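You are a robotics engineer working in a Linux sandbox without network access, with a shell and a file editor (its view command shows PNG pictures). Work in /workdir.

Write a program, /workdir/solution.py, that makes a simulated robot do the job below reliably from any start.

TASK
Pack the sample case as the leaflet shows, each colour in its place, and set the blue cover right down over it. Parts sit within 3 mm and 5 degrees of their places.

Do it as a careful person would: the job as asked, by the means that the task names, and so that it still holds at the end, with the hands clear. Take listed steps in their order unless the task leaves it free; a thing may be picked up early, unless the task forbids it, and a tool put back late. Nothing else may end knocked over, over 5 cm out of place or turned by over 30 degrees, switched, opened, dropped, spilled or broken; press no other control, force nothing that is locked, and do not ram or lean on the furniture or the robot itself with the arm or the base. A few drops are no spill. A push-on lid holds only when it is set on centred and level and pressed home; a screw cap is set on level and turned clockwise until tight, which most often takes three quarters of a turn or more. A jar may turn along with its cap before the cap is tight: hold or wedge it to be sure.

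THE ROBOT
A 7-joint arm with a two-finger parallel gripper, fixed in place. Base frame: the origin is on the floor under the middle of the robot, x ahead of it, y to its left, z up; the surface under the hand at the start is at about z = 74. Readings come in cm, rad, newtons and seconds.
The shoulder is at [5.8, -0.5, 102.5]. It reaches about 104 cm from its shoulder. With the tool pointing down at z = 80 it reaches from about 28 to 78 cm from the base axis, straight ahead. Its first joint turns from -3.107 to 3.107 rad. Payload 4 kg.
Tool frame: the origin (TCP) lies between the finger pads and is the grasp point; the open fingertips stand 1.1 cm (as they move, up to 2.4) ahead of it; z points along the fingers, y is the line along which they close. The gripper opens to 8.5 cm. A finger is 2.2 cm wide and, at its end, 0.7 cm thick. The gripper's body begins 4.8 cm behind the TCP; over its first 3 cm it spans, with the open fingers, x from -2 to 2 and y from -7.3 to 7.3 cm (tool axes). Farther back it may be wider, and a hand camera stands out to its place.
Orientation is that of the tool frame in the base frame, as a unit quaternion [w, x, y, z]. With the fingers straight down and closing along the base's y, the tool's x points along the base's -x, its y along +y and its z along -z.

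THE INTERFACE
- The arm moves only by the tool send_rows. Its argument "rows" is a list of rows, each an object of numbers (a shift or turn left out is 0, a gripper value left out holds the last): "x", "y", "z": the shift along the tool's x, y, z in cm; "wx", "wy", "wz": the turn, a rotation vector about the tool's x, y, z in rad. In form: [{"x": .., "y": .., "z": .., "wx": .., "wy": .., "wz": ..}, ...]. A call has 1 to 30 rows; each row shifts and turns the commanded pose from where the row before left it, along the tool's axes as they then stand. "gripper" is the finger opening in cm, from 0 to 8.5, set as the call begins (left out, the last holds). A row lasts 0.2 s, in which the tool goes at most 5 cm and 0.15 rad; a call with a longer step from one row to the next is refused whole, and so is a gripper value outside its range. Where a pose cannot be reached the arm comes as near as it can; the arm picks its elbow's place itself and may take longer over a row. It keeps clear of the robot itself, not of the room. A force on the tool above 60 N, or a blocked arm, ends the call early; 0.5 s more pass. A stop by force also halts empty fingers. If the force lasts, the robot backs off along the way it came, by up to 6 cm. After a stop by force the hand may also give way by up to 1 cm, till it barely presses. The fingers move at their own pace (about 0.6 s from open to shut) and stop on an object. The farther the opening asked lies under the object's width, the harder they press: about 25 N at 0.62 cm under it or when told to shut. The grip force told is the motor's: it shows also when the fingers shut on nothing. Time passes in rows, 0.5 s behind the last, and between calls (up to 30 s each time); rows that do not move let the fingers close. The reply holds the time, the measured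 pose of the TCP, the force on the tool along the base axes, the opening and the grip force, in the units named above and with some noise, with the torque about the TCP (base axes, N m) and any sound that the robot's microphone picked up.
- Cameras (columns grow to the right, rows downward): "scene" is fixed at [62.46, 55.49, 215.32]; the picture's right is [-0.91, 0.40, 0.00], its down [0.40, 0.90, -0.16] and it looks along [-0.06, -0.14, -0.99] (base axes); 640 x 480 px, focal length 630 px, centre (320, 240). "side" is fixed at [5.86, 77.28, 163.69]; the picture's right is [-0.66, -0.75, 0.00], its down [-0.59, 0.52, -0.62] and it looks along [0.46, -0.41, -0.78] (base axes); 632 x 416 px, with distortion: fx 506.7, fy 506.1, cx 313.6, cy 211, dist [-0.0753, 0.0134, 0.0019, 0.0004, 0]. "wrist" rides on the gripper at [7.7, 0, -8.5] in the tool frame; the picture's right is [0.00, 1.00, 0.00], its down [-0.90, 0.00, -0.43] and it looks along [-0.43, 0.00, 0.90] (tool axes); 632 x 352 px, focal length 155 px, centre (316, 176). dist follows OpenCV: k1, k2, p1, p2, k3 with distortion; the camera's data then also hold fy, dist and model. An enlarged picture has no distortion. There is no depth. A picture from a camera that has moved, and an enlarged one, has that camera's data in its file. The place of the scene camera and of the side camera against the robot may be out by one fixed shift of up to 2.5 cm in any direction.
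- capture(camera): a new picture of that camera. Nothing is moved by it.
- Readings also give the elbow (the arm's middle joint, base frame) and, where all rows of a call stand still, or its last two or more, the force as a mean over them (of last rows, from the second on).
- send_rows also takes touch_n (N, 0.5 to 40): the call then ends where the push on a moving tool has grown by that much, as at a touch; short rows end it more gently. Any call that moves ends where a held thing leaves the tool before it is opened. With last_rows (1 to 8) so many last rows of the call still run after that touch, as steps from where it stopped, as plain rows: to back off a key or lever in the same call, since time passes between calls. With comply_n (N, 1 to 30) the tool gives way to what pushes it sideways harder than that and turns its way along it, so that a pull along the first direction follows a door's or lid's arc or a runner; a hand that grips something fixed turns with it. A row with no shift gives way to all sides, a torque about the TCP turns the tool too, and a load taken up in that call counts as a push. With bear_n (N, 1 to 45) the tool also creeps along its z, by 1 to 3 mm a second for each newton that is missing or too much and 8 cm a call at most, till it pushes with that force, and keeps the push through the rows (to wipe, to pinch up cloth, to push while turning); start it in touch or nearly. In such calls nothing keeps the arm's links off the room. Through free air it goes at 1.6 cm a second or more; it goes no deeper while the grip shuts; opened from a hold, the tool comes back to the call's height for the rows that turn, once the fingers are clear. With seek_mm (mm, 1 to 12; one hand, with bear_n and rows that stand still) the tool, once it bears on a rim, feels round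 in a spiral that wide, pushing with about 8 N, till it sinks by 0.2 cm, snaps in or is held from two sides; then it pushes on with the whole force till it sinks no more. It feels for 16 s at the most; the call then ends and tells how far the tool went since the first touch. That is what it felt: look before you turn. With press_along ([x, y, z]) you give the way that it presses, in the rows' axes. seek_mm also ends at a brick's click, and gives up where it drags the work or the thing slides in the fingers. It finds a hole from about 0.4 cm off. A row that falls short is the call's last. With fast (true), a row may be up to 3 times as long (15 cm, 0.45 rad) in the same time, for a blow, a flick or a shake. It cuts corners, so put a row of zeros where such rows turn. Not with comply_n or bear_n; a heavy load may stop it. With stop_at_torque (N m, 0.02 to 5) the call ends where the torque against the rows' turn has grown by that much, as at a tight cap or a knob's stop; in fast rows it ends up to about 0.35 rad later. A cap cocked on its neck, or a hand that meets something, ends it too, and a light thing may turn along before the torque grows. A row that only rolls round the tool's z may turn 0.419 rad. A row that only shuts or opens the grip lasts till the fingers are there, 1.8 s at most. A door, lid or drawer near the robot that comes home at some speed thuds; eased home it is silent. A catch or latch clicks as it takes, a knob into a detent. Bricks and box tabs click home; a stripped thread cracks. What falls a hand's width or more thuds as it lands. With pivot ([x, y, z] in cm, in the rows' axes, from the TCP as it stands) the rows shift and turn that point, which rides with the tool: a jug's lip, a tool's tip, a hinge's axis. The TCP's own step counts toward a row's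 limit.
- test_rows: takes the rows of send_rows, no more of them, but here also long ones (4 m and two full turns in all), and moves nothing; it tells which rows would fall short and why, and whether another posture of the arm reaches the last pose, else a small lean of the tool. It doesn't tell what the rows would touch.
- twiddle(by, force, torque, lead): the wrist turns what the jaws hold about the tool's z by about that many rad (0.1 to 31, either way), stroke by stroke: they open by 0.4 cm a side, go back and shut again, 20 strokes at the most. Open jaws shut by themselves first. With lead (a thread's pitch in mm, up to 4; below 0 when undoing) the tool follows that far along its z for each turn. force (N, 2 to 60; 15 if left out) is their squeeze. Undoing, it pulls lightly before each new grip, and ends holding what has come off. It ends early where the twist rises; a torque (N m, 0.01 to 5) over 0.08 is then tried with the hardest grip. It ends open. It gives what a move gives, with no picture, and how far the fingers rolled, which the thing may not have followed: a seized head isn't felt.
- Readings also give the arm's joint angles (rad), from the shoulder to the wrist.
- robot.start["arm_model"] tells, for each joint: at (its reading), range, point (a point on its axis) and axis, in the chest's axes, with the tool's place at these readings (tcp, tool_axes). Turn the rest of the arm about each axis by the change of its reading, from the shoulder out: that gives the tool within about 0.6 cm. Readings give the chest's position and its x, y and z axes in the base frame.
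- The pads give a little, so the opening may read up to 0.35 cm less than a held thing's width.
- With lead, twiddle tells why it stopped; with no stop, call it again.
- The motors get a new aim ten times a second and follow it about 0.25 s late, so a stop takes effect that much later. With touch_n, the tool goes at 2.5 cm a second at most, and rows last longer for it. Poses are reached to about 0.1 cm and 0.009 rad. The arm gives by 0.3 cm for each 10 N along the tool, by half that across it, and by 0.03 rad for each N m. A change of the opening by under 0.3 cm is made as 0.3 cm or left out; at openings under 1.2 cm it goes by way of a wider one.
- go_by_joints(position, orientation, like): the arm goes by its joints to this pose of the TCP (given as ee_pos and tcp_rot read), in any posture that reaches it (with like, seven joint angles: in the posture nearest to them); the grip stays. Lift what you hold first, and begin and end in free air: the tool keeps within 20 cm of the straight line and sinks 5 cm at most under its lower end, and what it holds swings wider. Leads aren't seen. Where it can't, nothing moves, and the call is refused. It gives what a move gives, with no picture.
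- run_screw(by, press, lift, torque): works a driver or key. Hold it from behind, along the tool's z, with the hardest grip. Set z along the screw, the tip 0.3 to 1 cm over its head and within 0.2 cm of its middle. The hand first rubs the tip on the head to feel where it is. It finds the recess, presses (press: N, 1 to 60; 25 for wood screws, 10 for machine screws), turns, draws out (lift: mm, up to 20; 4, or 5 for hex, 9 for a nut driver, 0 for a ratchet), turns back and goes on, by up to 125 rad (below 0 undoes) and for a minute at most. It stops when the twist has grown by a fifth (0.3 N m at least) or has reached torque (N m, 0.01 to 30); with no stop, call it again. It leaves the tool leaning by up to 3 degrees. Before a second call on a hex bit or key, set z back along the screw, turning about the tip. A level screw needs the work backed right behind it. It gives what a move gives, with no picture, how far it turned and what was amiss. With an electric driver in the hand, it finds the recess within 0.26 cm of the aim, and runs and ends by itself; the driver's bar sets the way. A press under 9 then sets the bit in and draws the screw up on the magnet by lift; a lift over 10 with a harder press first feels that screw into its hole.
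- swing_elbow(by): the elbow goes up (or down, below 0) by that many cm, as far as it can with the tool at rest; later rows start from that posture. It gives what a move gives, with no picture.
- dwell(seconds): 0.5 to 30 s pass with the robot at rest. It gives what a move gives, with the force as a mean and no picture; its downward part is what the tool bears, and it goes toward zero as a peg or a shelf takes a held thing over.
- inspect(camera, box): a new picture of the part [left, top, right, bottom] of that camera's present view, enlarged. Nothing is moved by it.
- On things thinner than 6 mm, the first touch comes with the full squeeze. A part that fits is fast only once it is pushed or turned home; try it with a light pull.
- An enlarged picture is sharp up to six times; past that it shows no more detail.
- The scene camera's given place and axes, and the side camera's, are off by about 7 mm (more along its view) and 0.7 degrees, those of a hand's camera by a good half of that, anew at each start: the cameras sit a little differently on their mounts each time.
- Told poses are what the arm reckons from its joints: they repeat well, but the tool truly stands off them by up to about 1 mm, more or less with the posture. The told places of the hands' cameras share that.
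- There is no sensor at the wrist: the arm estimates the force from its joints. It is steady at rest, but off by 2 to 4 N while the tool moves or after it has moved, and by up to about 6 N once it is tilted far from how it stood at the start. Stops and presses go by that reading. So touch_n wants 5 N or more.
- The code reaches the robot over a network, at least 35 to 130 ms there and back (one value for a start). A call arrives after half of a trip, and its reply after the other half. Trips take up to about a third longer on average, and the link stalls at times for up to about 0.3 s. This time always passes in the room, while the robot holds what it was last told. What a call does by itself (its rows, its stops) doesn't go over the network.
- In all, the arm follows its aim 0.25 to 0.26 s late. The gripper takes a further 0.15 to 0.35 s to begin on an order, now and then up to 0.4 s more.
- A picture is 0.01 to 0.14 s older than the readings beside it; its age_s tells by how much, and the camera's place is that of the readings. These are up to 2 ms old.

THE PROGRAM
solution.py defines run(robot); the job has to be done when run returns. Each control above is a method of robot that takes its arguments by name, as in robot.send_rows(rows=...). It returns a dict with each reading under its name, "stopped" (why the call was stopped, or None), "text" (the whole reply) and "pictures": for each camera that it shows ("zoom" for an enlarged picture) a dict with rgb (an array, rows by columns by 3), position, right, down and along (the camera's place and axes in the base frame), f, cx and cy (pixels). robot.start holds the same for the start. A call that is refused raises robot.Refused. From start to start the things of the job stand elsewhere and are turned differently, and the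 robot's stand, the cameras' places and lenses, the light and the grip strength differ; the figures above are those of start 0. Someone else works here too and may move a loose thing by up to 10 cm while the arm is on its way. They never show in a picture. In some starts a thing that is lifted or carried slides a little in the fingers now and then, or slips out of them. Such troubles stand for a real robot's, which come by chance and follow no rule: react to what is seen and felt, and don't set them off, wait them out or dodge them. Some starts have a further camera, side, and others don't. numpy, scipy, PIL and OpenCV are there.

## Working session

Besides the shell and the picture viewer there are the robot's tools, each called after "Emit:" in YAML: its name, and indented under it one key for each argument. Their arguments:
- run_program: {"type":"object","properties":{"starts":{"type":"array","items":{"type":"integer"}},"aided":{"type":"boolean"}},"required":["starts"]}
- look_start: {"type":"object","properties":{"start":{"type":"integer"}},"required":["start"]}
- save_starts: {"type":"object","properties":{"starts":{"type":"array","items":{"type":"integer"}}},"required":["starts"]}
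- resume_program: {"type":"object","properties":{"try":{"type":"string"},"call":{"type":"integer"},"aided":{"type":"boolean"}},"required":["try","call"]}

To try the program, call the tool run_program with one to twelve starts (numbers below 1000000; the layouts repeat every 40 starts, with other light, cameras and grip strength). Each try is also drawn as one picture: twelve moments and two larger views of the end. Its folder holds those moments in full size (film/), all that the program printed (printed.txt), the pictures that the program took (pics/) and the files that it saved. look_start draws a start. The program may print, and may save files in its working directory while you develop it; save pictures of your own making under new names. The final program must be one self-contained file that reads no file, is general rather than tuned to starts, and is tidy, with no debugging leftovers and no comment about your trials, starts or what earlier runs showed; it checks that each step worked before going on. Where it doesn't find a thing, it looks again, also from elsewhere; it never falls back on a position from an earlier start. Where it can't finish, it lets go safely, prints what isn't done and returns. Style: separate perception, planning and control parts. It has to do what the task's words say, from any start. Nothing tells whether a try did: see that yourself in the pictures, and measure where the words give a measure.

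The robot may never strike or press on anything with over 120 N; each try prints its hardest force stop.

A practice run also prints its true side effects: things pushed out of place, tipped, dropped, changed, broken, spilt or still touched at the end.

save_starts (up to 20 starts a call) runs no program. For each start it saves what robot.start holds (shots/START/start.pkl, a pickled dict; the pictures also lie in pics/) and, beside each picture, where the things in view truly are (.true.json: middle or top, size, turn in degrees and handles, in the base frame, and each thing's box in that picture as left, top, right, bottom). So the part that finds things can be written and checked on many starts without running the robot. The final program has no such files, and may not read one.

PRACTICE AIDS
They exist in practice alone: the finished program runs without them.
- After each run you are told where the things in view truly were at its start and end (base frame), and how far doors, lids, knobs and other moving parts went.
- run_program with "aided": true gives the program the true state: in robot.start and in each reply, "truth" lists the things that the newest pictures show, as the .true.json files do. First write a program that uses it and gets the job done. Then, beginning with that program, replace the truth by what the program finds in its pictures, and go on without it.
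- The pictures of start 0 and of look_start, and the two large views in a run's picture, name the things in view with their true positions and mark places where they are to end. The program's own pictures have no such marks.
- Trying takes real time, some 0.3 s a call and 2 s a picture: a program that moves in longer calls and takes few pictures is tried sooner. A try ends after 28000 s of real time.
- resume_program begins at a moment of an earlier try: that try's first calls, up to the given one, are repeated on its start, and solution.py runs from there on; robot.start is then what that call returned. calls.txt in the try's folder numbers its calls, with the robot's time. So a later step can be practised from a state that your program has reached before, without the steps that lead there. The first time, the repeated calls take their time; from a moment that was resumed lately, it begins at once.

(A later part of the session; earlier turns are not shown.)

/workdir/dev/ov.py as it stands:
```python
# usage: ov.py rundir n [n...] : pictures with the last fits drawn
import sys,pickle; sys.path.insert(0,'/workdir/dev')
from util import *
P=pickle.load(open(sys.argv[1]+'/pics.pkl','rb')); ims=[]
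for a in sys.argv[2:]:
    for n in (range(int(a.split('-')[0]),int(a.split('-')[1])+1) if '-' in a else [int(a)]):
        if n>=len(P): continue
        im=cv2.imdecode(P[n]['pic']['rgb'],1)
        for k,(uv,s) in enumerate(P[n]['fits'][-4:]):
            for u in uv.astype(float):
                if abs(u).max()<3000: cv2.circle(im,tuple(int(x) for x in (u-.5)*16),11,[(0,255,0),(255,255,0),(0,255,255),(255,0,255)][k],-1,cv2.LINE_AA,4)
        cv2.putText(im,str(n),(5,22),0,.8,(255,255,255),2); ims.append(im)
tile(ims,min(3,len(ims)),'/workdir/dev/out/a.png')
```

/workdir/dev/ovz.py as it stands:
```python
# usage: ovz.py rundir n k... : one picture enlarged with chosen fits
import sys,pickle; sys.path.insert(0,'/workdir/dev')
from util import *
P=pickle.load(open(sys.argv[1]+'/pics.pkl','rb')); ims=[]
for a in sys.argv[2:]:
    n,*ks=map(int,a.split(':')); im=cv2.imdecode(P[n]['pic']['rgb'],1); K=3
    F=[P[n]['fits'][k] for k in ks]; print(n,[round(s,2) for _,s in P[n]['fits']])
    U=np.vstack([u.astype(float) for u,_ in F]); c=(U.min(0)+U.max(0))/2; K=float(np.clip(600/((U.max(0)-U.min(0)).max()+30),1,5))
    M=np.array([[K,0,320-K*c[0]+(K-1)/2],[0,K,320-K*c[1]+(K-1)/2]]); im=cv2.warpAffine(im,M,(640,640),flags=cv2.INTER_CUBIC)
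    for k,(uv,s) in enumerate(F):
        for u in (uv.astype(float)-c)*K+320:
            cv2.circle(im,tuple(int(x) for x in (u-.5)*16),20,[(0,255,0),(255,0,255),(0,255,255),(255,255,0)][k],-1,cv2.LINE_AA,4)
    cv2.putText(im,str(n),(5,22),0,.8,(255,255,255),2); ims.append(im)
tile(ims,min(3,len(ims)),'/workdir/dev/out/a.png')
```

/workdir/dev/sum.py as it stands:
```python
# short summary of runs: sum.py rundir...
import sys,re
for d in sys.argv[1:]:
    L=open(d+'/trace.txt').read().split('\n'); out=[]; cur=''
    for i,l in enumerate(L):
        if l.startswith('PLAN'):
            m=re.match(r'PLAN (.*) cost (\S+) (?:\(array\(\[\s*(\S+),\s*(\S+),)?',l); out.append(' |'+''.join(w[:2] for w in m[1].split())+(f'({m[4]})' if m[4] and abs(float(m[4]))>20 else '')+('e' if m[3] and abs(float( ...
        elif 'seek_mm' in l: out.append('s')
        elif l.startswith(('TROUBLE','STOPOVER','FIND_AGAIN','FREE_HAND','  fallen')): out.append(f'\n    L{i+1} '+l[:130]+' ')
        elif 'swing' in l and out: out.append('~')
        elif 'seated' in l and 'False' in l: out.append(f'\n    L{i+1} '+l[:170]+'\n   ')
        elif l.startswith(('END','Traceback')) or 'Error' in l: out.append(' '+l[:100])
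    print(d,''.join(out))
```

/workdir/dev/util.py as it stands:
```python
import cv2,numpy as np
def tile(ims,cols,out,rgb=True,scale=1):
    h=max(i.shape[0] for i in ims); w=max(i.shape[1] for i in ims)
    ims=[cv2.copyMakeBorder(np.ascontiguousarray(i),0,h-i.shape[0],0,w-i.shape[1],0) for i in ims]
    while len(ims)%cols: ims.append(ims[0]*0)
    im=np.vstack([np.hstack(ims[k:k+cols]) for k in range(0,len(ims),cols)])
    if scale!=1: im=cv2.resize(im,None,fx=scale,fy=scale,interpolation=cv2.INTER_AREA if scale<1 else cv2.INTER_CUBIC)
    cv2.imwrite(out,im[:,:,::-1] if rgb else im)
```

```bash
cd /workdir && python3 dev/sum.py runs/017_start[24] | cut -c1-200; n=$(grep -n "^PLAN" runs/017_start1/trace.txt | head -1 | cut -d: -f1); sed -n "$n,+66p" runs/017_start1/trace.txt | cut -c1-210
```

```text
runs/017_start2  |blbo |yebo(-25) |rebo |grbos |orbo(-25) |puboss |brca |crca |teca |pica |grre |rere
    L441   seated pink card False sup 0.91 view 0.70 col 0.96 [-0.014 -0.138 -0.273 -0.018 -0.    -0.004] truth-err [-0.028 -0.021 -0.193] tilt 0
   
    L445 FIND_AGAIN pink card ~ |picae
    L458 TROUBLE the pink card has moved 
    L459 FIND_AGAIN pink card  |picae |co(-35)~~ END real 513 cpu 39
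runs/017_start4  |blbo |yeboss |reboss |grboss |orbos |pubo |brca |crca |tecas |pica |grre |rere
    L477   seated cream card False sup 0.97 view 0.70 col 0.67 [-0.025 -0.031 -0.052 -0.085 -0.     0.   ] truth-err [ 0.132  0.053 -0.07 ] tilt 3
   
    L480 FIND_AGAIN cream card  |crcae~ |co(-30)~ END real 606 cpu 36
PLAN blue bobbin cost 0.23 (array([0, -15, 0])) [0. 0. 4.] w2.6 0.3s
TAKE blue bobbin
    #41 t87.6 rows 1 {'gripper': 4.6} at [67.14 22.15 99.43] err [-0.015 -0.008 -0.023  0.    -0.    -0.003] F [ 0.5  0.1 -0.4] w 4.59 
    #43 t90.1 rows 9  at [72.27 35.45 85.59] err [ 0.003  0.028 -0.014  0.002 -0.002 -0.002] F [ 1.  -0.5 -1.5] w 4.59 
  picture 13 zoom 2.3
  confirm blue bobbin sup 0.69 view 1.00 col 1.00 [ 0.028  0.156  0.     0.    -0.    -0.15 ] truth-err [-0.143 -0.082 -0.008] tilt 0
    #45 t91.3 rows 2  at [72.29 35.28 85.61] err [-0.017 -0.033  0.002  0.004 -0.001 -0.003] F [ 0.7 -0.6 -1. ] w 4.59 
    #46 t93.4 rows 7 {'touch_n': 12} at [72.32 35.28 82.27] err [ 0.013 -0.033 -0.076  0.003  0.001 -0.003] F [-0.7  1.1 -0.8] w 4.59 
    #47 t96.2 rows 11 {'touch_n': 10} at [72.31 35.25 79.05] err [ 0.003 -0.063  0.032 -0.006 -0.003 -0.002] F [-0.9 -0.8 -0.3] w 4.59 
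    #48 t97.9 rows 1 {'gripper': 0.0} at [72.27 35.25 79.06] err [-0.038 -0.038  0.029 -0.004 -0.002 -0.001] F [ 1.1  0.  -0.5] w 2.58 
TROUBLE what the fingers held has slipped out
FREE_HAND
LET_GO
    #51 t103.4 rows 1 {'gripper': 3.3} at [72.34 35.24 89.81] err [ 0.   -0.02 -0.   -0.    0.   -0.  ] F [ 1.  -1.3 -1.3] w 3.26 
FIND_AGAIN blue bobbin
    #53 t105.2 rows 5  at [64.36 30.93 94.07] err [-0.001 -0.025 -0.047 -0.002 -0.003 -0.004] F [ 0.3 -0.1  0.1] w 3.26 
  picture 14 zoom 2.0
    #56 t107.1 rows 4  at [69.67 33.81 88.91] err [-0.013  0.072 -0.045 -0.002  0.003  0.001] F [-0.5 -0.2  0.1] w 3.26 
  picture 15 zoom 2.7
    #59 t109.9 rows 9  at [74.2  27.54 87.25] err [ 0.07  -0.051 -0.028  0.001  0.    -0.001] F [ 1.   0.  -0.2] w 3.26 
  picture 16 zoom 2.8
    #62 t114.0 rows 16  at [67.09 40.88 87.38] err [ 0.001  0.009  0.102  0.003  0.003 -0.   ] F [-0.2 -0.2 -1. ] w 3.26 
  picture 17 zoom 2.8
  fallen blue bobbin sup 0.85 view 1.00 col 1.00 truth-err [-0.008 -0.016 -0.119] tilt 90 lean 1.53 1.6s
PLAN blue bobbin cost inf  0.0s
STOPOVER blue bobbin cost 4.35 (array([180, -75, 0])) [0.  0.  2.6] w2.5 [74.   0.  75.3] 1.6 2.7s
TAKE blue bobbin
    #64 t119.3 rows 1 {'gripper': 3.4} at [67.06 40.85 87.32] err [-0.009 -0.005  0.041  0.001  0.002  0.002] F [-0.3 -0.3 -1.1] w 3.26 
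    #66 t122.0 rows 9  at [76.74 37.67 86.03] err [-0.027 -0.023 -0.013  0.     0.001 -0.001] F [0.5 0.8 0. ] w 3.26 
  picture 18 zoom 2.6
  confirm blue bobbin sup 0.81 view 1.00 col 0.97 [ 0.007  0.003 -0.053 -0.006 -0.001 -0.   ] truth-err [-0.046 -0.056 -0.114] tilt 90
    #68 t123.0 rows 1  at [76.79 37.69 86.16] err [ 0.056  0.038  0.042  0.005 -0.001  0.003] F [0.7 0.6 0.2] w 3.26 
    #69 t126.2 rows 13 {'touch_n': 12} at [76.73 37.61 79.8 ] err [-0.004 -0.042 -0.08   0.005 -0.001  0.003] F [ 1.6 -0.2 -0.4] w 3.26 
    #70 t128.9 rows 10 {'touch_n': 10} at [76.77 37.63 76.98] err [ 0.036 -0.022 -0.067 -0.005 -0.004  0.004] F [ 2.  -0.9 -1. ] w 3.26 
    #71 t130.1 rows 1 {'gripper': 0.0} at [76.78 37.61 76.99] err [ 0.031 -0.033 -0.03  -0.002 -0.002 -0.006] F [ 1.4  0.  -0.9] w 2.55 
    #72 t132.7 rows 10  at [76.78 37.63 87.8 ] err [ 0.031 -0.013 -0.103 -0.004 -0.001 -0.007] F [ 0.2 -2.2 -1.8] w 2.55 
SET_DOWN
    #74 t136.3 rows 14  at [74.81  1.95 87.95] err [0.    0.002 0.118 0.    0.001 0.003] F [ 0.5 -0.1 -0.1] w 2.55 
  picture 19 zoom 4.5
  in_hand blue bobbin sup 0.94 view 0.68 col 0.87 [ 0.257  0.035 -0.013  0.001 -0.034  0.   ] truth-err [-0.001 -0.019 -0.005] tilt 93 0.0s
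    #76 t142.1 rows 25 {'touch_n': 10} at [74.67  1.95 77.88] err [-0.091  0.031 -0.067  0.003 -0.001  0.001] F [1.3 0.6 0.4] w 2.55 
    #77 t145.3 rows 13 {'touch_n': 7} at [74.74  1.91 76.94] err [-0.021 -0.009  0.293  0.004 -0.007  0.002] F [ 0.  -0.2  4.1] w 2.55 
LET_GO
    #78 t146.8 rows 1 {'gripper': 3.4} at [74.71  1.91 76.92] err [-0.051 -0.009  0.273  0.006 -0.006  0.004] F [-0.4 -0.3  0.3] w 3.43 
    #79 t149.3 rows 9  at [74.75  2.01 85.83] err [-0.011  0.091  0.052 -0.003  0.     0.003] F [ 1.   0.8 -1.8] w 3.43 
PLAN blue bobbin cost 1.89 (array([0, -45, 0])) [0.  0.  3.7] w2.6 0.2s
TAKE blue bobbin
    #80 t150.8 rows 1 {'gripper': 4.6} at [74.74  1.98 85.8 ] err [-0.016  0.025  0.001 -0.002  0.     0.002] F [ 0.9  0.8 -1.7] w 4.62 
    #82 t157.8 rows 30  at [65.99  0.25 86.06] err [-0.01   0.01   0.029 -0.002 -0.    -0.004] F [ 1.6 -0.2 -0.3] w 4.62 
    #83 t160.1 rows 8  at [73.99  0.09 86.08] err [-0.012  0.063  0.014  0.001 -0.     0.001] F [ 2.4 -0.1 -0.5] w 4.62 
  picture 20 zoom 2.2
  confirm blue bobbin sup 0.80 view 1.00 col 0.98 [-0.014 -0.365 -0.011 -0.002  0.     0.   ] truth-err [-0.078 -0.026 -0.016] tilt 90
    #85 t161.0 rows 1  at [74.3  -0.08 85.98] err [-0.033  0.011 -0.091  0.001  0.001 -0.003] F [2.7 0.3 0.2] w 4.62 
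    #86 t164.4 rows 14 {'touch_n': 12} at [74.37 -0.16 79.37] err [ 0.037 -0.069  0.041  0.001 -0.002 -0.004] F [ 2.3 -0.7  0.9] w 4.62 
    #87 t166.9 rows 9 {'touch_n': 10} at [74.44 -0.06 76.67] err [ 0.107  0.031 -0.057  0.002 -0.002  0.006] F [1.5 0.1 0.2] w 4.62 
    #88 t168.6 rows 1 {'gripper': 0.0} at [74.44 -0.07 76.71] err [ 0.064  0.009  0.006  0.001 -0.001  0.004] F [ 1.4 -0.2  0.1] w 2.55 
    #89 t171.2 rows 10  at [74.37 -0.04 87.41] err [-0.006  0.039 -0.032 -0.     0.001  0.004] F [ 1.1 -0.7  0.2] w 2.55 
INSERT case
    #91 t175.6 rows 18  at [61.26 19.65 89.73] err [ 0.082  0.11  -0.07  -0.004 -0.004 -0.001] F [-1.5 -0.4 -0.1] w 2.55 
  picture 21 zoom 2.1
  in_hand blue bobbin sup 0.86 view 0.92 col 1.00 [-0.001 -0.    -0.    -0.002 -0.001 -0.002] truth-err [-0.078  0.018 -0.021] tilt 179 0.0s
  confirm case FAIL sup 0.79 view 0.11 col 0.93 truth-err [-0.051 -0.073 -0.   ] tilt 0
  search case FAIL  0.9s
FIND_AGAIN case
    #94 t180.9 rows 17  at [44.48 22.6  94.01] err [ 0.061  0.024 -0.106 -0.     0.002 -0.003] F [ 0.   0.1 -0.3] w 2.55 
  picture 22 zoom 2.1
  search case sup 0.99 view 0.98 col 0.86 truth-err [-0.08  -0.078 -0.036] tilt 0 0.7s
```

View /workdir/runs/017_start4/film.png

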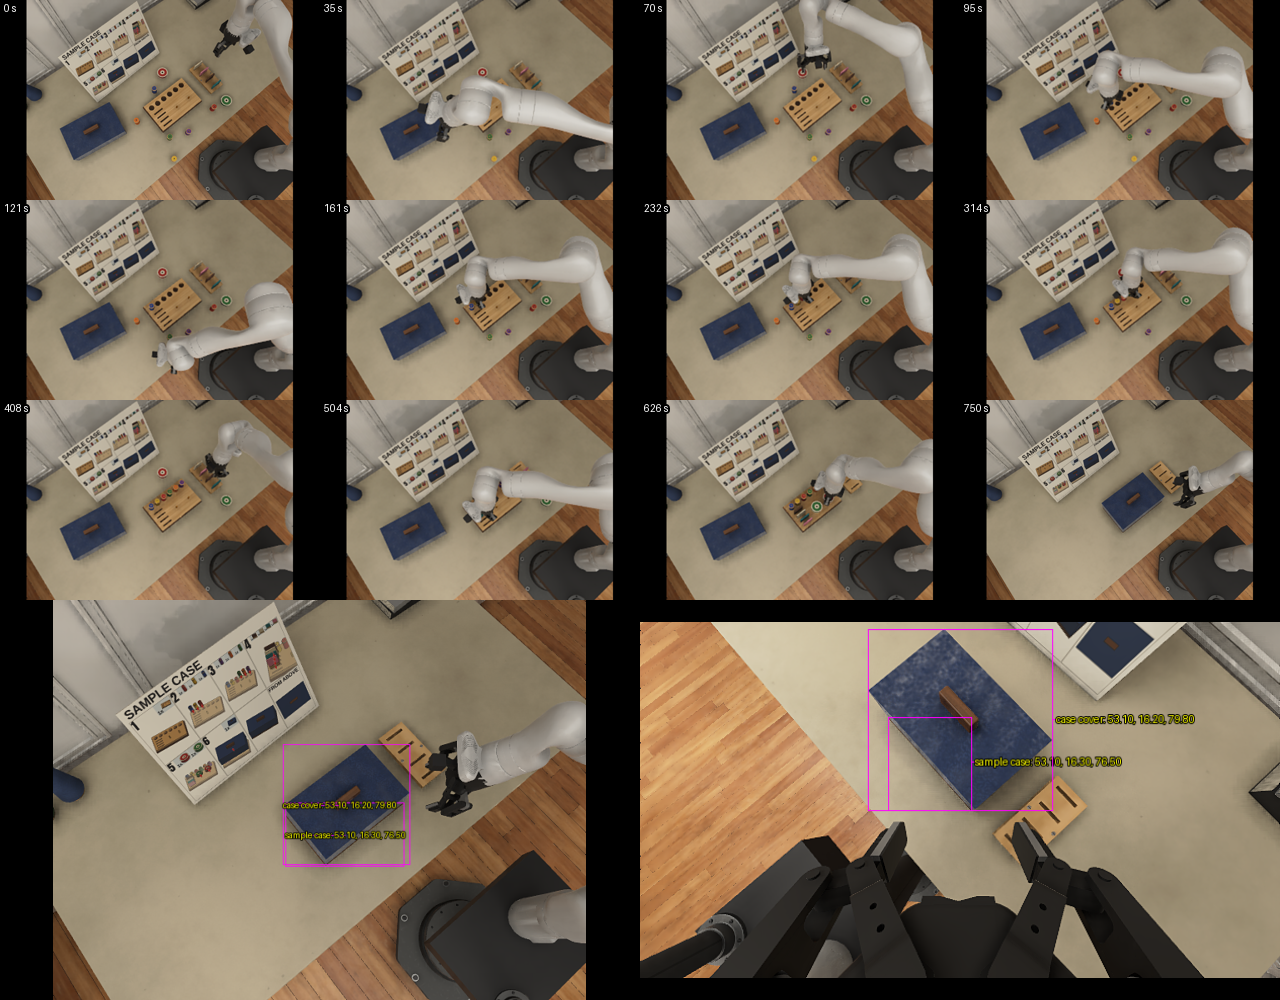

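```bash
cd /workdir && n=$(grep -n "^PLAN" runs/017_start1/trace.txt | head -1 | cut -d: -f1); sed -n "$((n+67)),+42p" runs/017_start1/trace.txt | cut -c1-190; sed -n 40,52p runs/017_start1/calls.txt | cut -c1-250; python3 dev/ov.py runs/017_start1 14 18 20-26
```

```text
TROUBLE what the fingers held has slipped out
FREE_HAND
LET_GO
    #99 t186.8 rows 1 {'gripper': 3.3} at [49.38 22.37 92.78] err [ 0.01 -0.   -0.    0.    0.   -0.  ] F [-0.3 -1.9 -1.1] w 3.26 
FIND_AGAIN blue bobbin
    #101 t188.8 rows 6  at [41.25 18.08 94.17] err [-0.052 -0.017  0.061  0.005 -0.004  0.002] F [ 0.9  0.7 -0.9] w 3.26 
  picture 23 zoom 2.1
    #104 t192.7 rows 14  at [ 46.35  26.09 107.33] err [ 0.029  0.023 -0.084 -0.005  0.004  0.004] F [ 0.6 -1.7 -1.1] w 3.26 
  picture 24 zoom 2.1
    #107 t198.9 rows 25  at [ 50.71  17.45 107.38] err [ 0.001 -0.062 -0.031  0.004  0.001 -0.005] F [ 0.7  0.1 -0.4] w 3.26 
  picture 25 zoom 2.0
    #110 t202.5 rows 12  at [ 26.98  34.1  108.03] err [ 0.03   0.027  0.028 -0.001  0.003 -0.005] F [ 0.1 -0.2 -0.6] w 3.26 
  picture 26 zoom 2.0
    #113 t206.2 rows 14  at [ 45.91   2.42 107.97] err [-0.023  0.03  -0.028  0.    -0.004  0.001] F [ 0.3 -0.2 -0.7] w 3.26 
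  picture 27 zoom 2.0
    #116 t208.9 rows 9  at [ 67.88   3.7  107.98] err [-0.007  0.001 -0.021  0.002  0.001  0.002] F [ 0.7 -0.7 -0.6] w 3.26 
  picture 28 zoom 2.0
    #119 t212.3 rows 12  at [ 58.35  33.29 108.03] err [ 0.019  0.048  0.026 -0.002 -0.002 -0.002] F [ 1.8  0.2 -0.6] w 3.26 
  picture 29 zoom 2.0
    #122 t216.0 rows 12  at [ 35.77  54.43 108.09] err [ 0.109 -0.017  0.088  0.003 -0.002 -0.002] F [ 2.3  0.2 -1.2] w 3.26 
  picture 30 zoom 2.0
    #125 t218.6 rows 7  at [28.9  55.   91.58] err [ 0.048  0.005  0.024 -0.001  0.    -0.002] F [-0.3 -0.4  0. ] w 3.26 
  picture 31 zoom 2.7
    #128 t222.0 rows 12  at [38.84 50.93 86.53] err [ 0.068  0.004 -0.039 -0.002  0.003  0.003] F [ 1.   0.1 -0.4] w 3.26 
  picture 32 zoom 3.1
    #131 t227.8 rows 21  at [18.94 59.16 86.58] err [-0.034  0.008  0.009  0.001  0.002  0.003] F [ 1.6 -0.2 -0.1] w 3.26 
  picture 33 zoom 3.1
  fallen blue bobbin FAIL   0.0s
    #134 t232.1 rows 15  at [  6.6   62.02 107.96] err [-0.024  0.024 -0.042 -0.002 -0.005  0.001] F [ 1.8 -0.3 -0.7] w 3.26 
  picture 34 zoom 2.0
    #137 t234.5 rows 7  at [11.2  59.49 91.53] err [-0.009 -0.05  -0.024  0.    -0.002 -0.001] F [-1.  -0.3 -0.2] w 3.26 
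  picture 35 zoom 2.8
    #140 t237.8 rows 12  at [21.88 58.65 86.58] err [-0.004  0.003  0.009  0.001  0.     0.001] F [ 0.4  0.1 -1. ] w 3.26 
  picture 36 zoom 3.1
    #143 t244.6 rows 21  at [ 0.44 60.54 86.56] err [-0.094  0.02  -0.005  0.003  0.005  0.002] F [ 1.3 -0.1 -0.8] w 3.26 
  picture 37 zoom 3.0
  fallen blue bobbin FAIL   0.0s
    #146 t248.6 rows 15  at [ -3.84  40.89 108.04] err [-0.092  0.041  0.041  0.002 -0.     0.002] F [ 0.7 -0.5 -1.4] w 3.26 
  picture 38 zoom 2.0
    #149 t253.1 rows 18  at [ 40.47  36.08 107.96] err [ 0.007 -0.14  -0.037  0.001  0.     0.002] F [-0.4 -1.1 -1. ] w 3.26 
  picture 39 zoom 2.0
    #152 t255.9 rows 9  at [ 53.08  16.46 107.98] err [-0.07  -0.166 -0.024  0.002  0.003  0.001] F [ 0.4 -0.6 -2.7] w 3.26 
  picture 40 zoom 2.0
40 86.0 s inspect
41 87.6 s send_rows
42 87.7 s test_rows
43 90.1 s send_rows
44 90.3 s inspect
45 91.3 s send_rows
46 93.4 s send_rows
47 96.2 s send_rows
48 97.9 s send_rows
49 100.5 s send_rows
50 102.2 s dwell
51 103.4 s send_rows
52 103.5 s test_rows
```

View /workdir/dev/out/a.png

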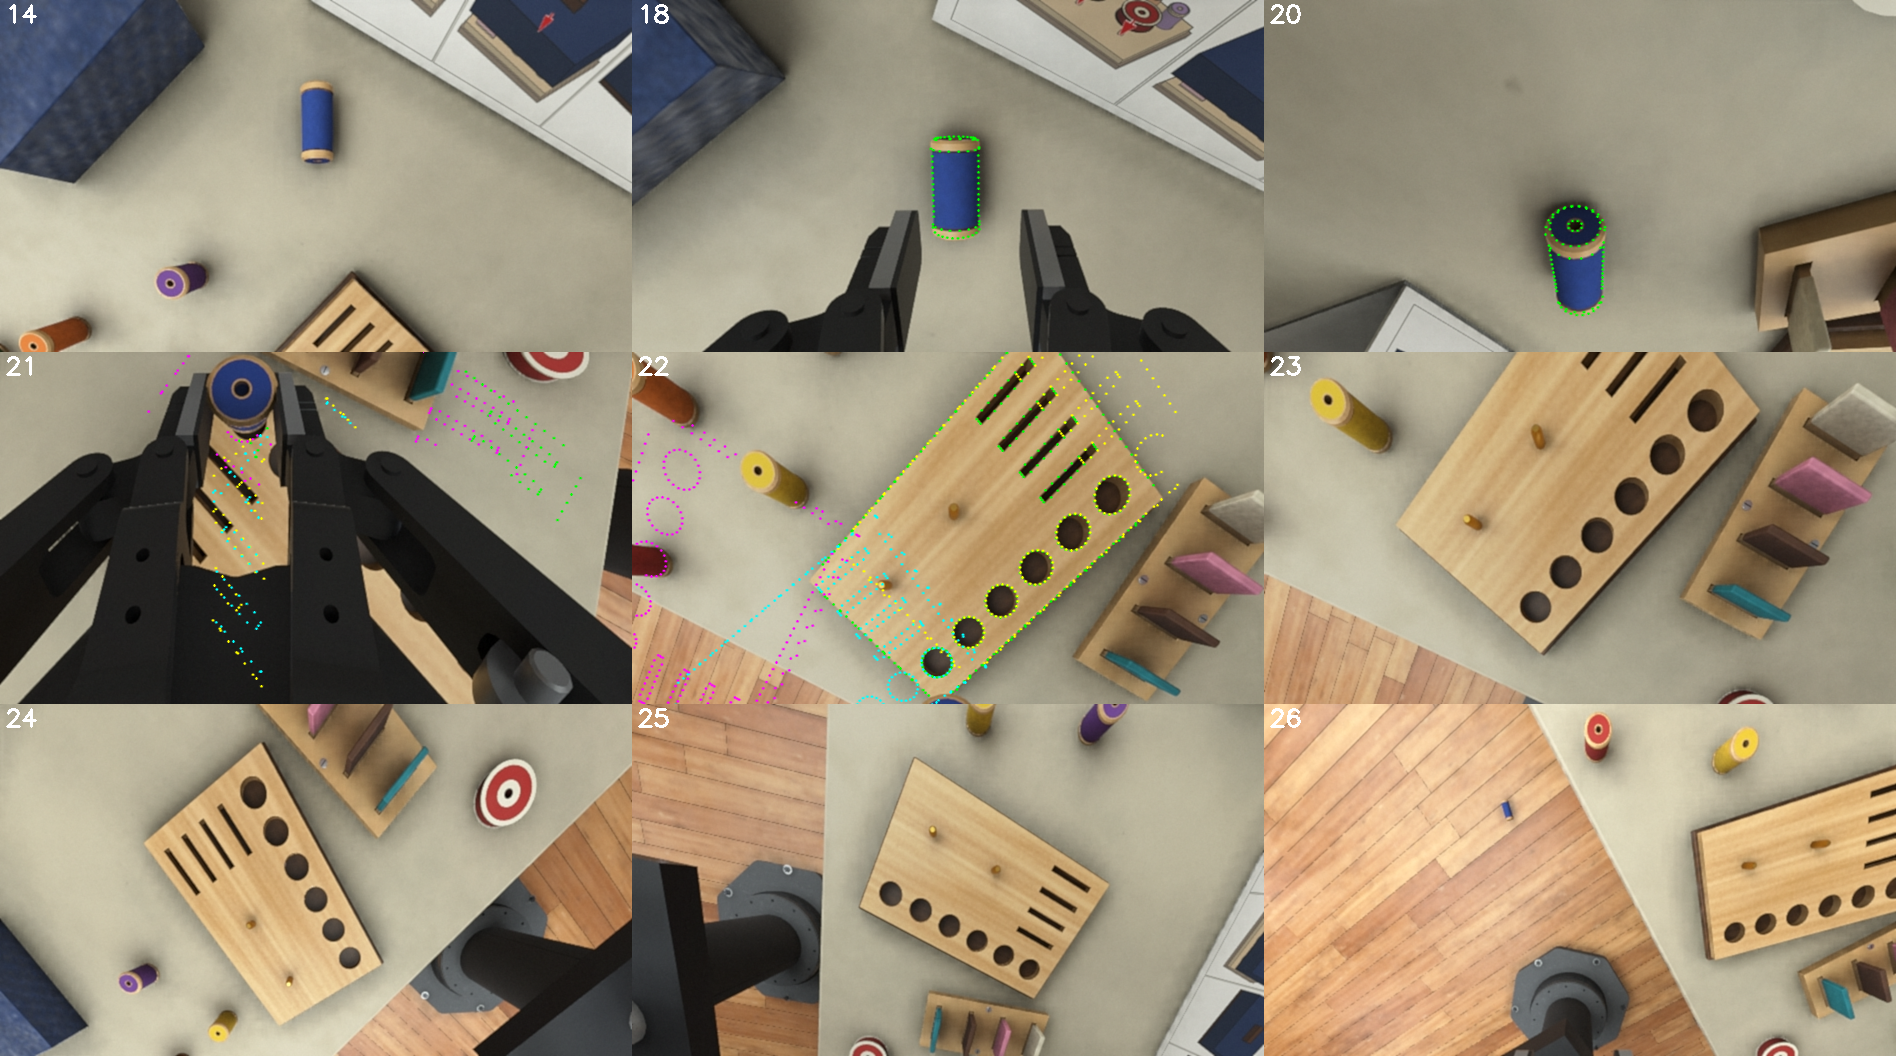

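```bash
cd /workdir && grep -h "seated.*card" runs/017_start[24]/trace.txt runs/016_start[01]/trace.txt | cut -c10-170; grep -h "seated.*\(reel\|cover\)" runs/017_start[24]/trace.txt | cut -c10-170; n=$(grep -n "^PLAN cover" runs/017_start4/trace.txt | head -1 | cut -d: -f1); sed -n "$n,+48p" runs/017_start4/trace.txt | cut -c1-200
```

```text
brown card True sup 0.88 view 0.85 col 1.00 [ 0.009  0.001  0.042 -0.011  0.002  0.01 ] truth-err [ 0.027 -0.05   0.119] tilt 0
cream card True sup 0.95 view 0.82 col 0.86 [ 0.016  0.003 -0.022 -0.003  0.002  0.002] truth-err [-0.008 -0.055  0.046] tilt 0
teal card True sup 0.83 view 0.85 col 0.98 [-0.017  0.012  0.062  0.005  0.    -0.002] truth-err [ 0.027 -0.033  0.148] tilt 0
pink card True sup 0.88 view 0.82 col 0.94 [ 0.056 -0.011 -0.001  0.002  0.003  0.005] truth-err [ 0.014 -0.043  0.094] tilt 0
teal card True sup 0.97 view 0.70 col 0.83 [ 0.038 -0.057 -0.103 -0.01   0.001 -0.   ] truth-err [ 0.029 -0.054 -0.022] tilt 0
brown card True sup 0.97 view 0.57 col 0.77 [ 0.042  0.017 -0.005 -0.002  0.    -0.007] truth-err [ 0.076 -0.121  0.076] tilt 0
pink card False sup 0.91 view 0.70 col 0.96 [-0.014 -0.138 -0.273 -0.018 -0.    -0.004] truth-err [-0.028 -0.021 -0.193] tilt 0
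cream card True sup 1.00 view 0.70 col 0.64 [ 0.07  -0.018  0.008 -0.008 -0.003 -0.003] truth-err [ 0.062 -0.058  0.089] tilt 0
pink card True sup 0.74 view 0.72 col 0.53 [ 0.011 -0.022  0.022  0.001  0.008  3.138] truth-err [ 0.023 -0.086  0.08 ] tilt 0
teal card True sup 0.97 view 0.70 col 0.82 [ 0.029 -0.071 -0.121 -0.013  0.002 -0.002] truth-err [-0.001 -0.082 -0.055] tilt 0
brown card True sup 0.95 view 0.57 col 0.73 [ 0.045  0.009 -0.02  -0.005 -0.    -0.005] truth-err [ 0.05  -0.156  0.047] tilt 0
pink card True sup 0.84 view 0.71 col 0.96 [-0.014 -0.13  -0.138 -0.001 -0.021 -3.139] truth-err [-0.058 -0.055 -0.074] tilt 0
cream card True sup 0.96 view 0.70 col 0.62 [ 0.058 -0.016 -0.038 -0.01  -0.003 -0.005] truth-err [ 0.044 -0.078  0.028] tilt 0
brown card True sup 0.97 view 0.85 col 0.99 [ 0.014 -0.05   0.023 -0.021  0.002  0.024] truth-err [0.027 0.052 0.028] tilt 1
cream card True sup 0.97 view 0.82 col 0.97 [-0.007 -0.014  0.09  -0.013  0.001  0.007] truth-err [0.123 0.111 0.111] tilt 1
teal card True sup 0.92 view 0.85 col 0.99 [ 0.022 -0.011 -0.004 -0.004  0.002 -0.002] truth-err [0.096 0.069 0.014] tilt 0
pink card True sup 0.68 view 0.85 col 0.89 [ 0.022 -0.019  0.051 -0.006  0.001 -0.006] truth-err [0.058 0.067 0.125] tilt 0
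teal card True sup 1.00 view 0.70 col 0.88 [ 0.009  0.019 -0.096 -0.006 -0.    -0.016] truth-err [ 0.063  0.02  -0.101] tilt 0
brown card True sup 0.94 view 0.57 col 0.71 [ 0.023  0.017 -0.045 -0.015 -0.001 -0.009] truth-err [ 0.084  0.007 -0.057] tilt 0
pink card True sup 0.94 view 0.70 col 0.92 [-0.047 -0.152 -0.094 -0.032 -0.003 -0.018] truth-err [-0.035  0.083 -0.096] tilt 0
cream card False sup 0.97 view 0.70 col 0.67 [-0.025 -0.031 -0.052 -0.085 -0.     0.   ] truth-err [ 0.132  0.053 -0.07 ] tilt 3
cream card True sup 0.97 view 0.72 col 0.46 [-0.055  0.081 -0.018  0.008  0.028 -3.141] truth-err [ 0.138  0.04  -0.021] tilt 0
teal card True sup 0.97 view 0.70 col 0.87 [ 0.009 -0.006 -0.104 -0.011  0.    -0.011] truth-err [ 0.048  0.013 -0.092] tilt 0
brown card True sup 0.94 view 0.61 col 0.82 [ 0.025  0.047 -0.055 -0.007 -0.002 -0.007] truth-err [ 0.091 -0.    -0.04 ] tilt 0
pink card True sup 0.91 view 0.70 col 0.93 [-0.049 -0.129 -0.166 -0.029 -0.002 -0.011] truth-err [-0.023  0.077 -0.156] tilt 0
cream card True sup 0.94 view 0.72 col 0.73 [-0.021  0.007  0.023 -0.01  -0.004  3.137] truth-err [0.125 0.06  0.036] tilt 0
brown card True sup 1.00 view 0.83 col 0.87 [-0.039 -0.001 -0.039 -0.003  0.001  3.141] truth-err [-0.029 -0.05   0.04 ] tilt 0
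cream card True sup 1.00 view 0.82 col 0.74 [-0.019 -0.013  0.039  0.002 -0.002 -3.134] truth-err [-0.126 -0.097  0.128] tilt 0
teal card True sup 1.00 view 0.83 col 0.91 [-0.034  0.005 -0.044 -0.003 -0.016  3.141] truth-err [-0.071 -0.002  0.064] tilt 0
pink card True sup 0.97 view 0.79 col 0.88 [-0.006 -0.008  0.017 -0.    -0.002  3.132] truth-err [-0.037 -0.048  0.129] tilt 0
brown card True sup 1.00 view 0.83 col 0.97 [ 0.033 -0.011 -0.077 -0.005  0.002  0.003] truth-err [-0.166 -0.099 -0.089] tilt 0
cream card True sup 0.95 view 0.86 col 0.88 [-0.004 -0.017  0.086 -0.003 -0.    -0.007] truth-err [-0.082 -0.021  0.07 ] tilt 1
teal card True sup 1.00 view 0.79 col 0.98 [ 0.011 -0.051 -0.003 -0.004  0.001 -0.012] truth-err [-0.062 -0.086  0.001] tilt 0
pink card True sup 0.74 view 0.83 col 0.87 [ 0.032  0.002  0.002 -0.004  0.002  0.009] truth-err [-0.13  -0.089 -0.007] tilt 0
green reel True sup 0.88 view 0.79 col 0.86 [-0.007 -0.    -0.035  0.001 -0.001  0.262] truth-err [ 0.052 -0.196  0.017] tilt 0
red reel True sup 0.83 view 0.79 col 0.97 [ 0.003 -0.013 -0.01   0.002  0.002 -1.047] truth-err [-0.002 -0.143  0.063] tilt 0
red reel True sup 0.88 view 0.79 col 0.97 [-0.01   0.012  0.003 -0.003 -0.001 -1.047] truth-err [ 0.042 -0.147  0.107] tilt 0
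green reel True sup 0.83 view 0.78 col 0.86 [-0.029 -0.009  0.016 -0.001 -0.002  0.262] truth-err [ 0.047 -0.135  0.108] tilt 0
red reel True sup 0.88 view 0.79 col 0.97 [-0.017  0.014  0.007 -0.003 -0.001 -1.047] truth-err [ 0.014 -0.072  0.095] tilt 0
green reel True sup 0.83 view 0.78 col 0.87 [-0.025 -0.01   0.021 -0.001 -0.001  0.262] truth-err [ 0.018 -0.072  0.098] tilt 0
cover True sup 0.99 view 0.77 col 0.84 [-0.105 -0.039 -0.058  0.    -0.002  0.002] truth-err [ 0.053 -0.091  0.017] tilt 0
green reel True sup 0.83 view 0.79 col 0.90 [ 0.006 -0.029 -0.002  0.003 -0.001  0.262] truth-err [ 0.106 -0.003  0.054] tilt 0
red reel True sup 0.82 view 0.79 col 0.99 [ 0.007 -0.006 -0.006 -0.     0.001 -1.047] truth-err [ 0.137 -0.01   0.038] tilt 0
red reel True sup 0.85 view 0.78 col 0.99 [-0.031  0.026  0.016 -0.002 -0.001 -1.047] truth-err [ 0.158 -0.042  0.058] tilt 0
green reel True sup 0.82 view 0.78 col 0.90 [-0.032 -0.01   0.005  0.002 -0.003  0.262] truth-err [ 0.115 -0.038  0.024] tilt 0
red reel True sup 0.84 view 0.78 col 0.99 [-0.034  0.031  0.027 -0.002 -0.001 -1.047] truth-err [ 0.153 -0.045  0.059] tilt 0
green reel True sup 0.82 view 0.78 col 0.90 [-0.039 -0.014  0.015  0.001 -0.003  0.262] truth-err [ 0.107 -0.037  0.037] tilt 0
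cover True sup 0.87 view 0.78 col 0.95 [ 0.132  0.117 -0.103 -0.001  0.003 -0.003] truth-err [ 0.252  0.044 -0.089] tilt 0
PLAN cover cost 1.00 (array([0, -30, 0])) [0.   0.   8.45] w1.8 0.1s
TAKE cover
    #373 t692.6 rows 1 {'gripper': 4.2} at [40.94  3.06 92.48] err [ 0.014  0.019  0.012  0.003  0.001 -0.002] F [ 0.5 -0.1  0.9] w 4.16 
    #375 t698.3 rows 24  at [65.2  53.11 85.9 ] err [-0.22   0.138  0.056  0.001 -0.002 -0.001] F [1.3 2.2 0. ] w 4.16 
  picture 77 zoom 1.2
  confirm cover sup 0.95 view 0.67 col 0.97 [-0.012  0.031 -0.002 -0.    -0.     0.002] truth-err [ 0.089  0.066 -0.096] tilt 0
    #377 t699.2 rows 1  at [65.32 53.07 85.88] err [-0.137  0.091  0.034  0.001 -0.    -0.   ] F [0.8 1.5 0. ] w 4.16 
    #378 t700.0 rows 1 {'touch_n': 12} at [65.39 53.08 86.32] err [-0.067  0.101 -0.014  0.001 -0.    -0.   ] F [-0.6  1.4 -1.7] w 4.2 
    #379 t703.2 rows 9 {'touch_n': 10} at [65.35 52.89 83.76] err [-0.107 -0.089 -0.148  0.001  0.003  0.001] F [-0.2  0.5  1.7] w 4.16 
    #380 t704.9 rows 1 {'gripper': 0.0} at [65.37 52.92 83.84] err [-0.044 -0.024 -0.009  0.004 -0.002  0.001] F [-0.2  1.1 -0.2] w 1.81 
    #381 t707.3 rows 9  at [65.35 52.96 92.5 ] err [-0.064  0.016  0.018 -0.001 -0.     0.001] F [ 0.4  1.4 -2.9] w 1.81 
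INSERT case
    #383 t712.2 rows 21  at [34.84 10.41 92.5 ] err [ 0.072 -0.033  0.058 -0.002  0.005  0.004] F [-0.4  3.5 -1.5] w 1.81 
  picture 78 zoom 1.3
  in_hand cover sup 0.91 view 0.57 col 0.94 [-0.022  0.001  0.119  0.004 -0.008 -0.003] truth-err [0.109 0.04  0.09 ] tilt 0 0.0s
  confirm case sup 0.89 view 0.75 col 0.81 [-0.066  0.109 -0.01  -0.    -0.    -0.001] truth-err [0.232 0.085 0.014] tilt 0
    #386 t714.9 rows 8  at [53.31 15.39 92.32] err [ 0.047  0.061  0.005 -0.001 -0.005 -0.001] F [-0.9  0.6 -2.7] w 1.81 
    #387 t717.7 rows 11 {'touch_n': 12} at [53.27 15.33 87.05] err [ 0.007  0.001  0.027 -0.001 -0.003  0.001] F [ 0.8  1.7 -1.9] w 1.81 
  picture 79 zoom 1.2
  in_hand cover sup 0.91 view 0.57 col 0.96 [ 0.009  0.015 -0.004 -0.001 -0.001  0.002] truth-err [0.124 0.068 0.015] tilt 0 0.0s
    #389 t718.6 rows 1  at [53.24 15.36 86.72] err [ 0.002  0.039 -0.057 -0.002  0.001  0.004] F [ 0.3  1.2 -0.8] w 1.81 
    #390 t723.2 rows 20 {'touch_n': 8} at [53.19 15.31 85.03] err [-0.048 -0.011  0.203 -0.007  0.002  0.002] F [-0.6  2.4  3.7] w 1.81 
LET_GO
    #391 t724.9 rows 1 {'gripper': 3.2} at [53.21 15.27 85.07] err [-0.028 -0.051  0.243 -0.003  0.001  0.   ] F [0.4 1.6 1.2] w 3.23 
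    #392 t726.5 rows 5  at [53.18 15.27 87.23] err [-0.058 -0.051  0.05  -0.005 -0.001  0.001] F [-0.4  0.3  0.2] w 3.23 
CHECK_PACKED
    #394 t733.2 rows 30  at [40.59 25.39 93.75] err [-0.04  -0.165  0.036  0.006  0.002  0.001] F [-0.7 -1.1 -0.3] w 3.23 
    #395 t734.2 rows 2  at [40.62 25.42 93.79] err [-0.01  -0.135  0.076  0.002  0.003  0.002] F [-1.4 -1.6 -0.1] w 3.23 
  picture 80 zoom 1.9
    #398 t736.7 rows 8  at [ 40.61  25.42 108.08] err [-0.036 -0.051  0.094  0.003  0.001  0.002] F [-0.6 -0.4 -0.4] w 3.23 
    swing [ 41.772   3.459 107.96 ] [-0.276, -0.077, 0.038, 1.962, -0.539, 1.094, 1.36]
    #400 t748.1 rows 8  at [41.8   3.38 93.75] err [ 0.009 -0.008  0.034 -0.002 -0.004  0.   ] F [-0.3  1.4 -1. ] w 3.23 
  picture 81 zoom 1.9
  seated cover True sup 0.87 view 0.78 col 0.95 [ 0.132  0.117 -0.103 -0.001  0.003 -0.003] truth-err [ 0.252  0.044 -0.089] tilt 0
    #402 t749.8 rows 1 {'gripper': 8.5} at [41.96  3.39 93.78] err [ 0.035 -0.005  0.03  -0.002 -0.003  0.   ] F [ 1.3  0.8 -1. ] w 8.53 
END real 606 cpu 36
```

```bash
cd /workdir && n=$(grep -n "^PLAN yellow" runs/017_start4/trace.txt | head -1 | cut -d: -f1); sed -n "$((n+10)),+36p" runs/017_start4/trace.txt | cut -c1-220
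```

```text
    #67 t121.2 rows 1 {'gripper': 0.0} at [32.4  32.71 79.04] err [-0.01  -0.008 -0.003 -0.     0.002  0.002] F [ 0.6 -0.8  1. ] w 2.6 
    #68 t123.8 rows 10  at [32.43 32.77 89.77] err [ 0.02   0.052  0.023 -0.     0.002  0.002] F [ 0.5 -0.4  0.4] w 2.6 
INSERT case
    #70 t127.0 rows 12  at [57.83 22.05 89.73] err [ 0.071  0.073 -0.015 -0.001  0.     0.002] F [ 0.9 -0.7 -0.6] w 2.6 
  picture 18 zoom 2.2
  in_hand yellow bobbin sup 0.88 view 0.76 col 0.70 [ 0.205  0.048 -0.018  0.006 -0.042  0.   ] truth-err [ 0.047 -0.148 -0.061] tilt 0 0.0s
  confirm case sup 0.94 view 0.70 col 0.89 [-0.035 -0.005  0.015 -0.    -0.    -0.001] truth-err [ 0.052  0.029 -0.009] tilt 0
    #73 t128.2 rows 2  at [57.72 22.02 89.76] err [-0.019  0.017 -0.01  -0.001 -0.005  0.003] F [ 0.6 -2.   0. ] w 2.6 
    #74 t131.8 rows 15 {'touch_n': 12} at [57.72 22.06 82.19] err [-0.019  0.057 -0.083  0.003  0.001 -0.002] F [ 0.6 -1.8  0.5] w 2.6 
  picture 19 zoom 3.7
  in_hand yellow bobbin sup 0.95 view 0.76 col 0.71 [ 0.038 -0.024 -0.    -0.008 -0.003  0.   ] truth-err [ 0.03  -0.17  -0.069] tilt 3 0.0s
  confirm case sup 0.90 view 0.38 col 0.85 [ 0.017  0.009  0.008 -0.     0.    -0.001] truth-err [ 0.06   0.012 -0.001] tilt 0
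    #76 t132.8 rows 1  at [57.74 22.02 82.02] err [-0.005  0.008 -0.007  0.002  0.006  0.001] F [ 1.8 -0.2  0.1] w 2.6 
    #77 t135.4 rows 20 {'touch_n': 8} at [57.65 22.05 81.57] err [-0.095  0.038  1.493  0.001  0.001  0.001] F [1.9 0.3 1.3] w 2.6 stopped in row 10: the force on the tool changed by as much as was ask
    #78 t152.6 rows 3 {'bear_n': 8, 'seek_mm': 2} at [57.69 22.08 81.53] err [-0.053  0.066 -0.04   0.004 -0.002 -0.017] F [ 0.9 -0.6  8.4] w 2.6 
    #79 t155.1 rows 9  at [57.62 22.02 89.34] err [-0.07  -0.06  -0.431 -0.005  0.004  0.   ] F [ 0.4 -1.4 -0.2] w 2.6 
    #81 t156.2 rows 2  at [57.75 22.04 89.69] err [ 0.005  0.028 -0.076 -0.002  0.001  0.001] F [ 0.8 -1.6 -0.9] w 2.6 
  picture 20 zoom 2.2
  in_hand yellow bobbin sup 0.86 view 0.75 col 0.74 [-0.097  0.004 -0.036 -0.001  0.046  0.   ] truth-err [ 0.058 -0.162 -0.147] tilt 6 0.0s
  confirm case sup 0.95 view 0.67 col 0.88 [-0.031  0.021  0.006 -0.    -0.     0.003] truth-err [0.081 0.043 0.005] tilt 0
    #84 t157.4 rows 2  at [57.72 22.17 89.76] err [-0.065 -0.017 -0.04   0.007 -0.    -0.002] F [ 0.  -0.7  0.4] w 2.6 
    #85 t161.0 rows 15 {'touch_n': 12} at [57.8  22.21 82.21] err [ 0.015  0.023 -0.106  0.007 -0.    -0.002] F [ 1.1 -2.   2.3] w 2.6 
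  picture 21 zoom 3.6
  in_hand yellow bobbin sup 0.94 view 0.75 col 0.69 [ 0.005 -0.001 -0.    -0.001 -0.001  0.   ] truth-err [ 0.024 -0.135 -0.08 ] tilt 3 0.0s
  confirm case sup 0.93 view 0.38 col 0.87 [ 0.001 -0.005  0.005 -0.     0.    -0.001] truth-err [0.076 0.042 0.01 ] tilt 0
    #87 t162.0 rows 1  at [57.71 22.19 82.07] err [-0.066  0.003 -0.008 -0.008 -0.002 -0.001] F [ 1.1 -0.1  0.6] w 2.6 
    #88 t164.5 rows 20 {'touch_n': 8} at [57.76 22.2  81.6 ] err [-0.016  0.013  1.472 -0.005 -0.003 -0.001] F [ 1.  -0.9  2.5] w 2.6 stopped in row 10: the force on the tool changed by as much as was ask
    #89 t171.2 rows 3 {'bear_n': 8, 'seek_mm': 3} at [57.87 21.83 80.29] err [ 0.114 -0.358 -1.31  -0.009  0.009  0.002] F [-1.2 -1.1  1.7] w 2.6 stopped in row 3: it sank and bears again, or is held from two sides; 
LET_GO
    #90 t172.7 rows 1 {'gripper': 3.3} at [57.87 21.84 80.29] err [ 0.    0.01 -0.   -0.   -0.    0.  ] F [-1.  -0.9  1.4] w 3.36 
    #91 t174.7 rows 7  at [57.89 21.84 85.53] err [ 0.02   0.01   0.024 -0.    -0.     0.   ] F [ 1.4 -0.7 -0.9] w 3.36 
  picture 22 zoom 2.0
  confirm case sup 0.89 view 0.78 col 0.86 [-0.027  0.107  0.015 -0.    -0.     0.001] truth-err [0.083 0.069 0.025] tilt 0
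  seated yellow bobbin True sup 0.77 view 0.78 col 0.82 [ 0.012  0.019  0.007  0.003  0.003 -0.262] truth-err [0.093 0.052 0.029] tilt 0
PLAN red bobbin cost 0.09 (array([0, 5, 0])) [0. 0. 4.] w2.6 0.5s
TAKE red bobbin
    #93 t176.6 rows 1 {'gripper': 4.6} at [57.88 21.9  85.47] err [ 0.022  0.026 -0.026  0.     0.     0.   ] F [ 1.3 -0.7 -0.9] w 4.64 
```

```bash
cd /workdir && grep -B1 "in_hand.*bobbin" runs/017_start4/trace.txt | grep -v "^--" | paste - - | cut -c3-170 | head -20; python3 dev/ovz.py runs/017_start4 18:0:1 19:0:1 20:0:1
```

```text
picture 14 zoom 2.5	  in_hand blue bobbin sup 0.90 view 0.76 col 0.80 [-0.014  0.035 -0.     0.     0.002 -0.   ] truth-err [-0.026 -0.041 -0.052] tilt 0 0.0s
picture 15 zoom 3.6	  in_hand blue bobbin sup 0.93 view 0.76 col 0.86 [-0.126  0.008  0.082  0.     0.012 -0.   ] truth-err [ 0.122  0.059 -0.024] tilt 0 0.0s
picture 18 zoom 2.2	  in_hand yellow bobbin sup 0.88 view 0.76 col 0.70 [ 0.205  0.048 -0.018  0.006 -0.042  0.   ] truth-err [ 0.047 -0.148 -0.061] tilt 0 0.0s
picture 19 zoom 3.7	  in_hand yellow bobbin sup 0.95 view 0.76 col 0.71 [ 0.038 -0.024 -0.    -0.008 -0.003  0.   ] truth-err [ 0.03  -0.17  -0.069] tilt 3 0.0s
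picture 20 zoom 2.2	  in_hand yellow bobbin sup 0.86 view 0.75 col 0.74 [-0.097  0.004 -0.036 -0.001  0.046  0.   ] truth-err [ 0.058 -0.162 -0.147] tilt 6 0.0s
picture 21 zoom 3.6	  in_hand yellow bobbin sup 0.94 view 0.75 col 0.69 [ 0.005 -0.001 -0.    -0.001 -0.001  0.   ] truth-err [ 0.024 -0.135 -0.08 ] tilt 3 0.0s
picture 24 zoom 1.9	  in_hand red bobbin sup 0.90 view 0.76 col 0.77 [ 0.412  0.056 -0.173  0.008 -0.037  0.   ] truth-err [ 0.027 -0.25  -0.193] tilt 0 0.0s
picture 25 zoom 3.6	  in_hand red bobbin sup 0.93 view 0.76 col 0.74 [ 0.017 -0.014  0.    -0.004  0.     0.   ] truth-err [-0.033 -0.22  -0.211] tilt 2 0.0s
picture 26 zoom 2.1	  in_hand red bobbin sup 0.88 view 0.77 col 0.81 [-0.006 -0.007  0.001 -0.002  0.001  0.   ] truth-err [ 0.093 -0.266 -0.208] tilt 3 0.0s
picture 27 zoom 3.6	  in_hand red bobbin sup 0.88 view 0.78 col 0.79 [-0.007 -0.012  0.002 -0.003  0.     0.   ] truth-err [ 0.032 -0.214 -0.19 ] tilt 3 0.0s
picture 30 zoom 1.7	  in_hand green bobbin sup 0.89 view 0.76 col 0.70 [ 0.383  0.046 -0.163  0.004 -0.033  0.   ] truth-err [ 0.043 -0.18  -0.229] tilt 0 0.0s
picture 31 zoom 3.7	  in_hand green bobbin sup 0.94 view 0.76 col 0.73 [ 0.008 -0.013  0.001 -0.005  0.001  0.   ] truth-err [-0.005 -0.193 -0.199] tilt 2 0.0s
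picture 32 zoom 1.8	  in_hand green bobbin sup 0.88 view 0.75 col 0.81 [-0.108 -0.008  0.005 -0.003  0.036  0.   ] truth-err [ 0.053 -0.234 -0.22 ] tilt 4 0.0s
picture 33 zoom 3.6	  in_hand green bobbin sup 0.95 view 0.75 col 0.76 [ 0.01  -0.016  0.002 -0.004  0.001  0.   ] truth-err [ 0.086 -0.215 -0.151] tilt 2 0.0s
picture 36 zoom 1.5	  in_hand orange bobbin sup 0.80 view 0.75 col 0.72 [ 0.019  0.034  0.     0.004 -0.    -0.   ] truth-err [ 0.062 -0.002 -0.034] tilt 0 0.0s
picture 37 zoom 3.6	  in_hand orange bobbin sup 0.97 view 0.76 col 0.71 [ 0.104  0.006  0.053 -0.003 -0.025  0.001] truth-err [ 0.094 -0.022  0.02 ] tilt 0 0.0s
picture 40 zoom 1.5	  in_hand purple bobbin sup 0.82 view 0.75 col 0.78 [ 0.074  0.03   0.    -0.002  0.001 -0.   ] truth-err [ 0.138  0.076 -0.034] tilt 0 0.0s
picture 41 zoom 3.4	  in_hand purple bobbin sup 0.91 view 0.74 col 0.71 [ 0.022  0.023  0.001  0.004  0.002 -0.   ] truth-err [0.085 0.042 0.043] tilt 0 0.0s
18 [np.float64(0.76), np.float64(0.88), np.float64(0.94)]
19 [np.float64(0.95), np.float64(0.83), np.float64(0.9)]
20 [np.float64(0.6), np.float64(0.86), np.float64(0.95)]
```

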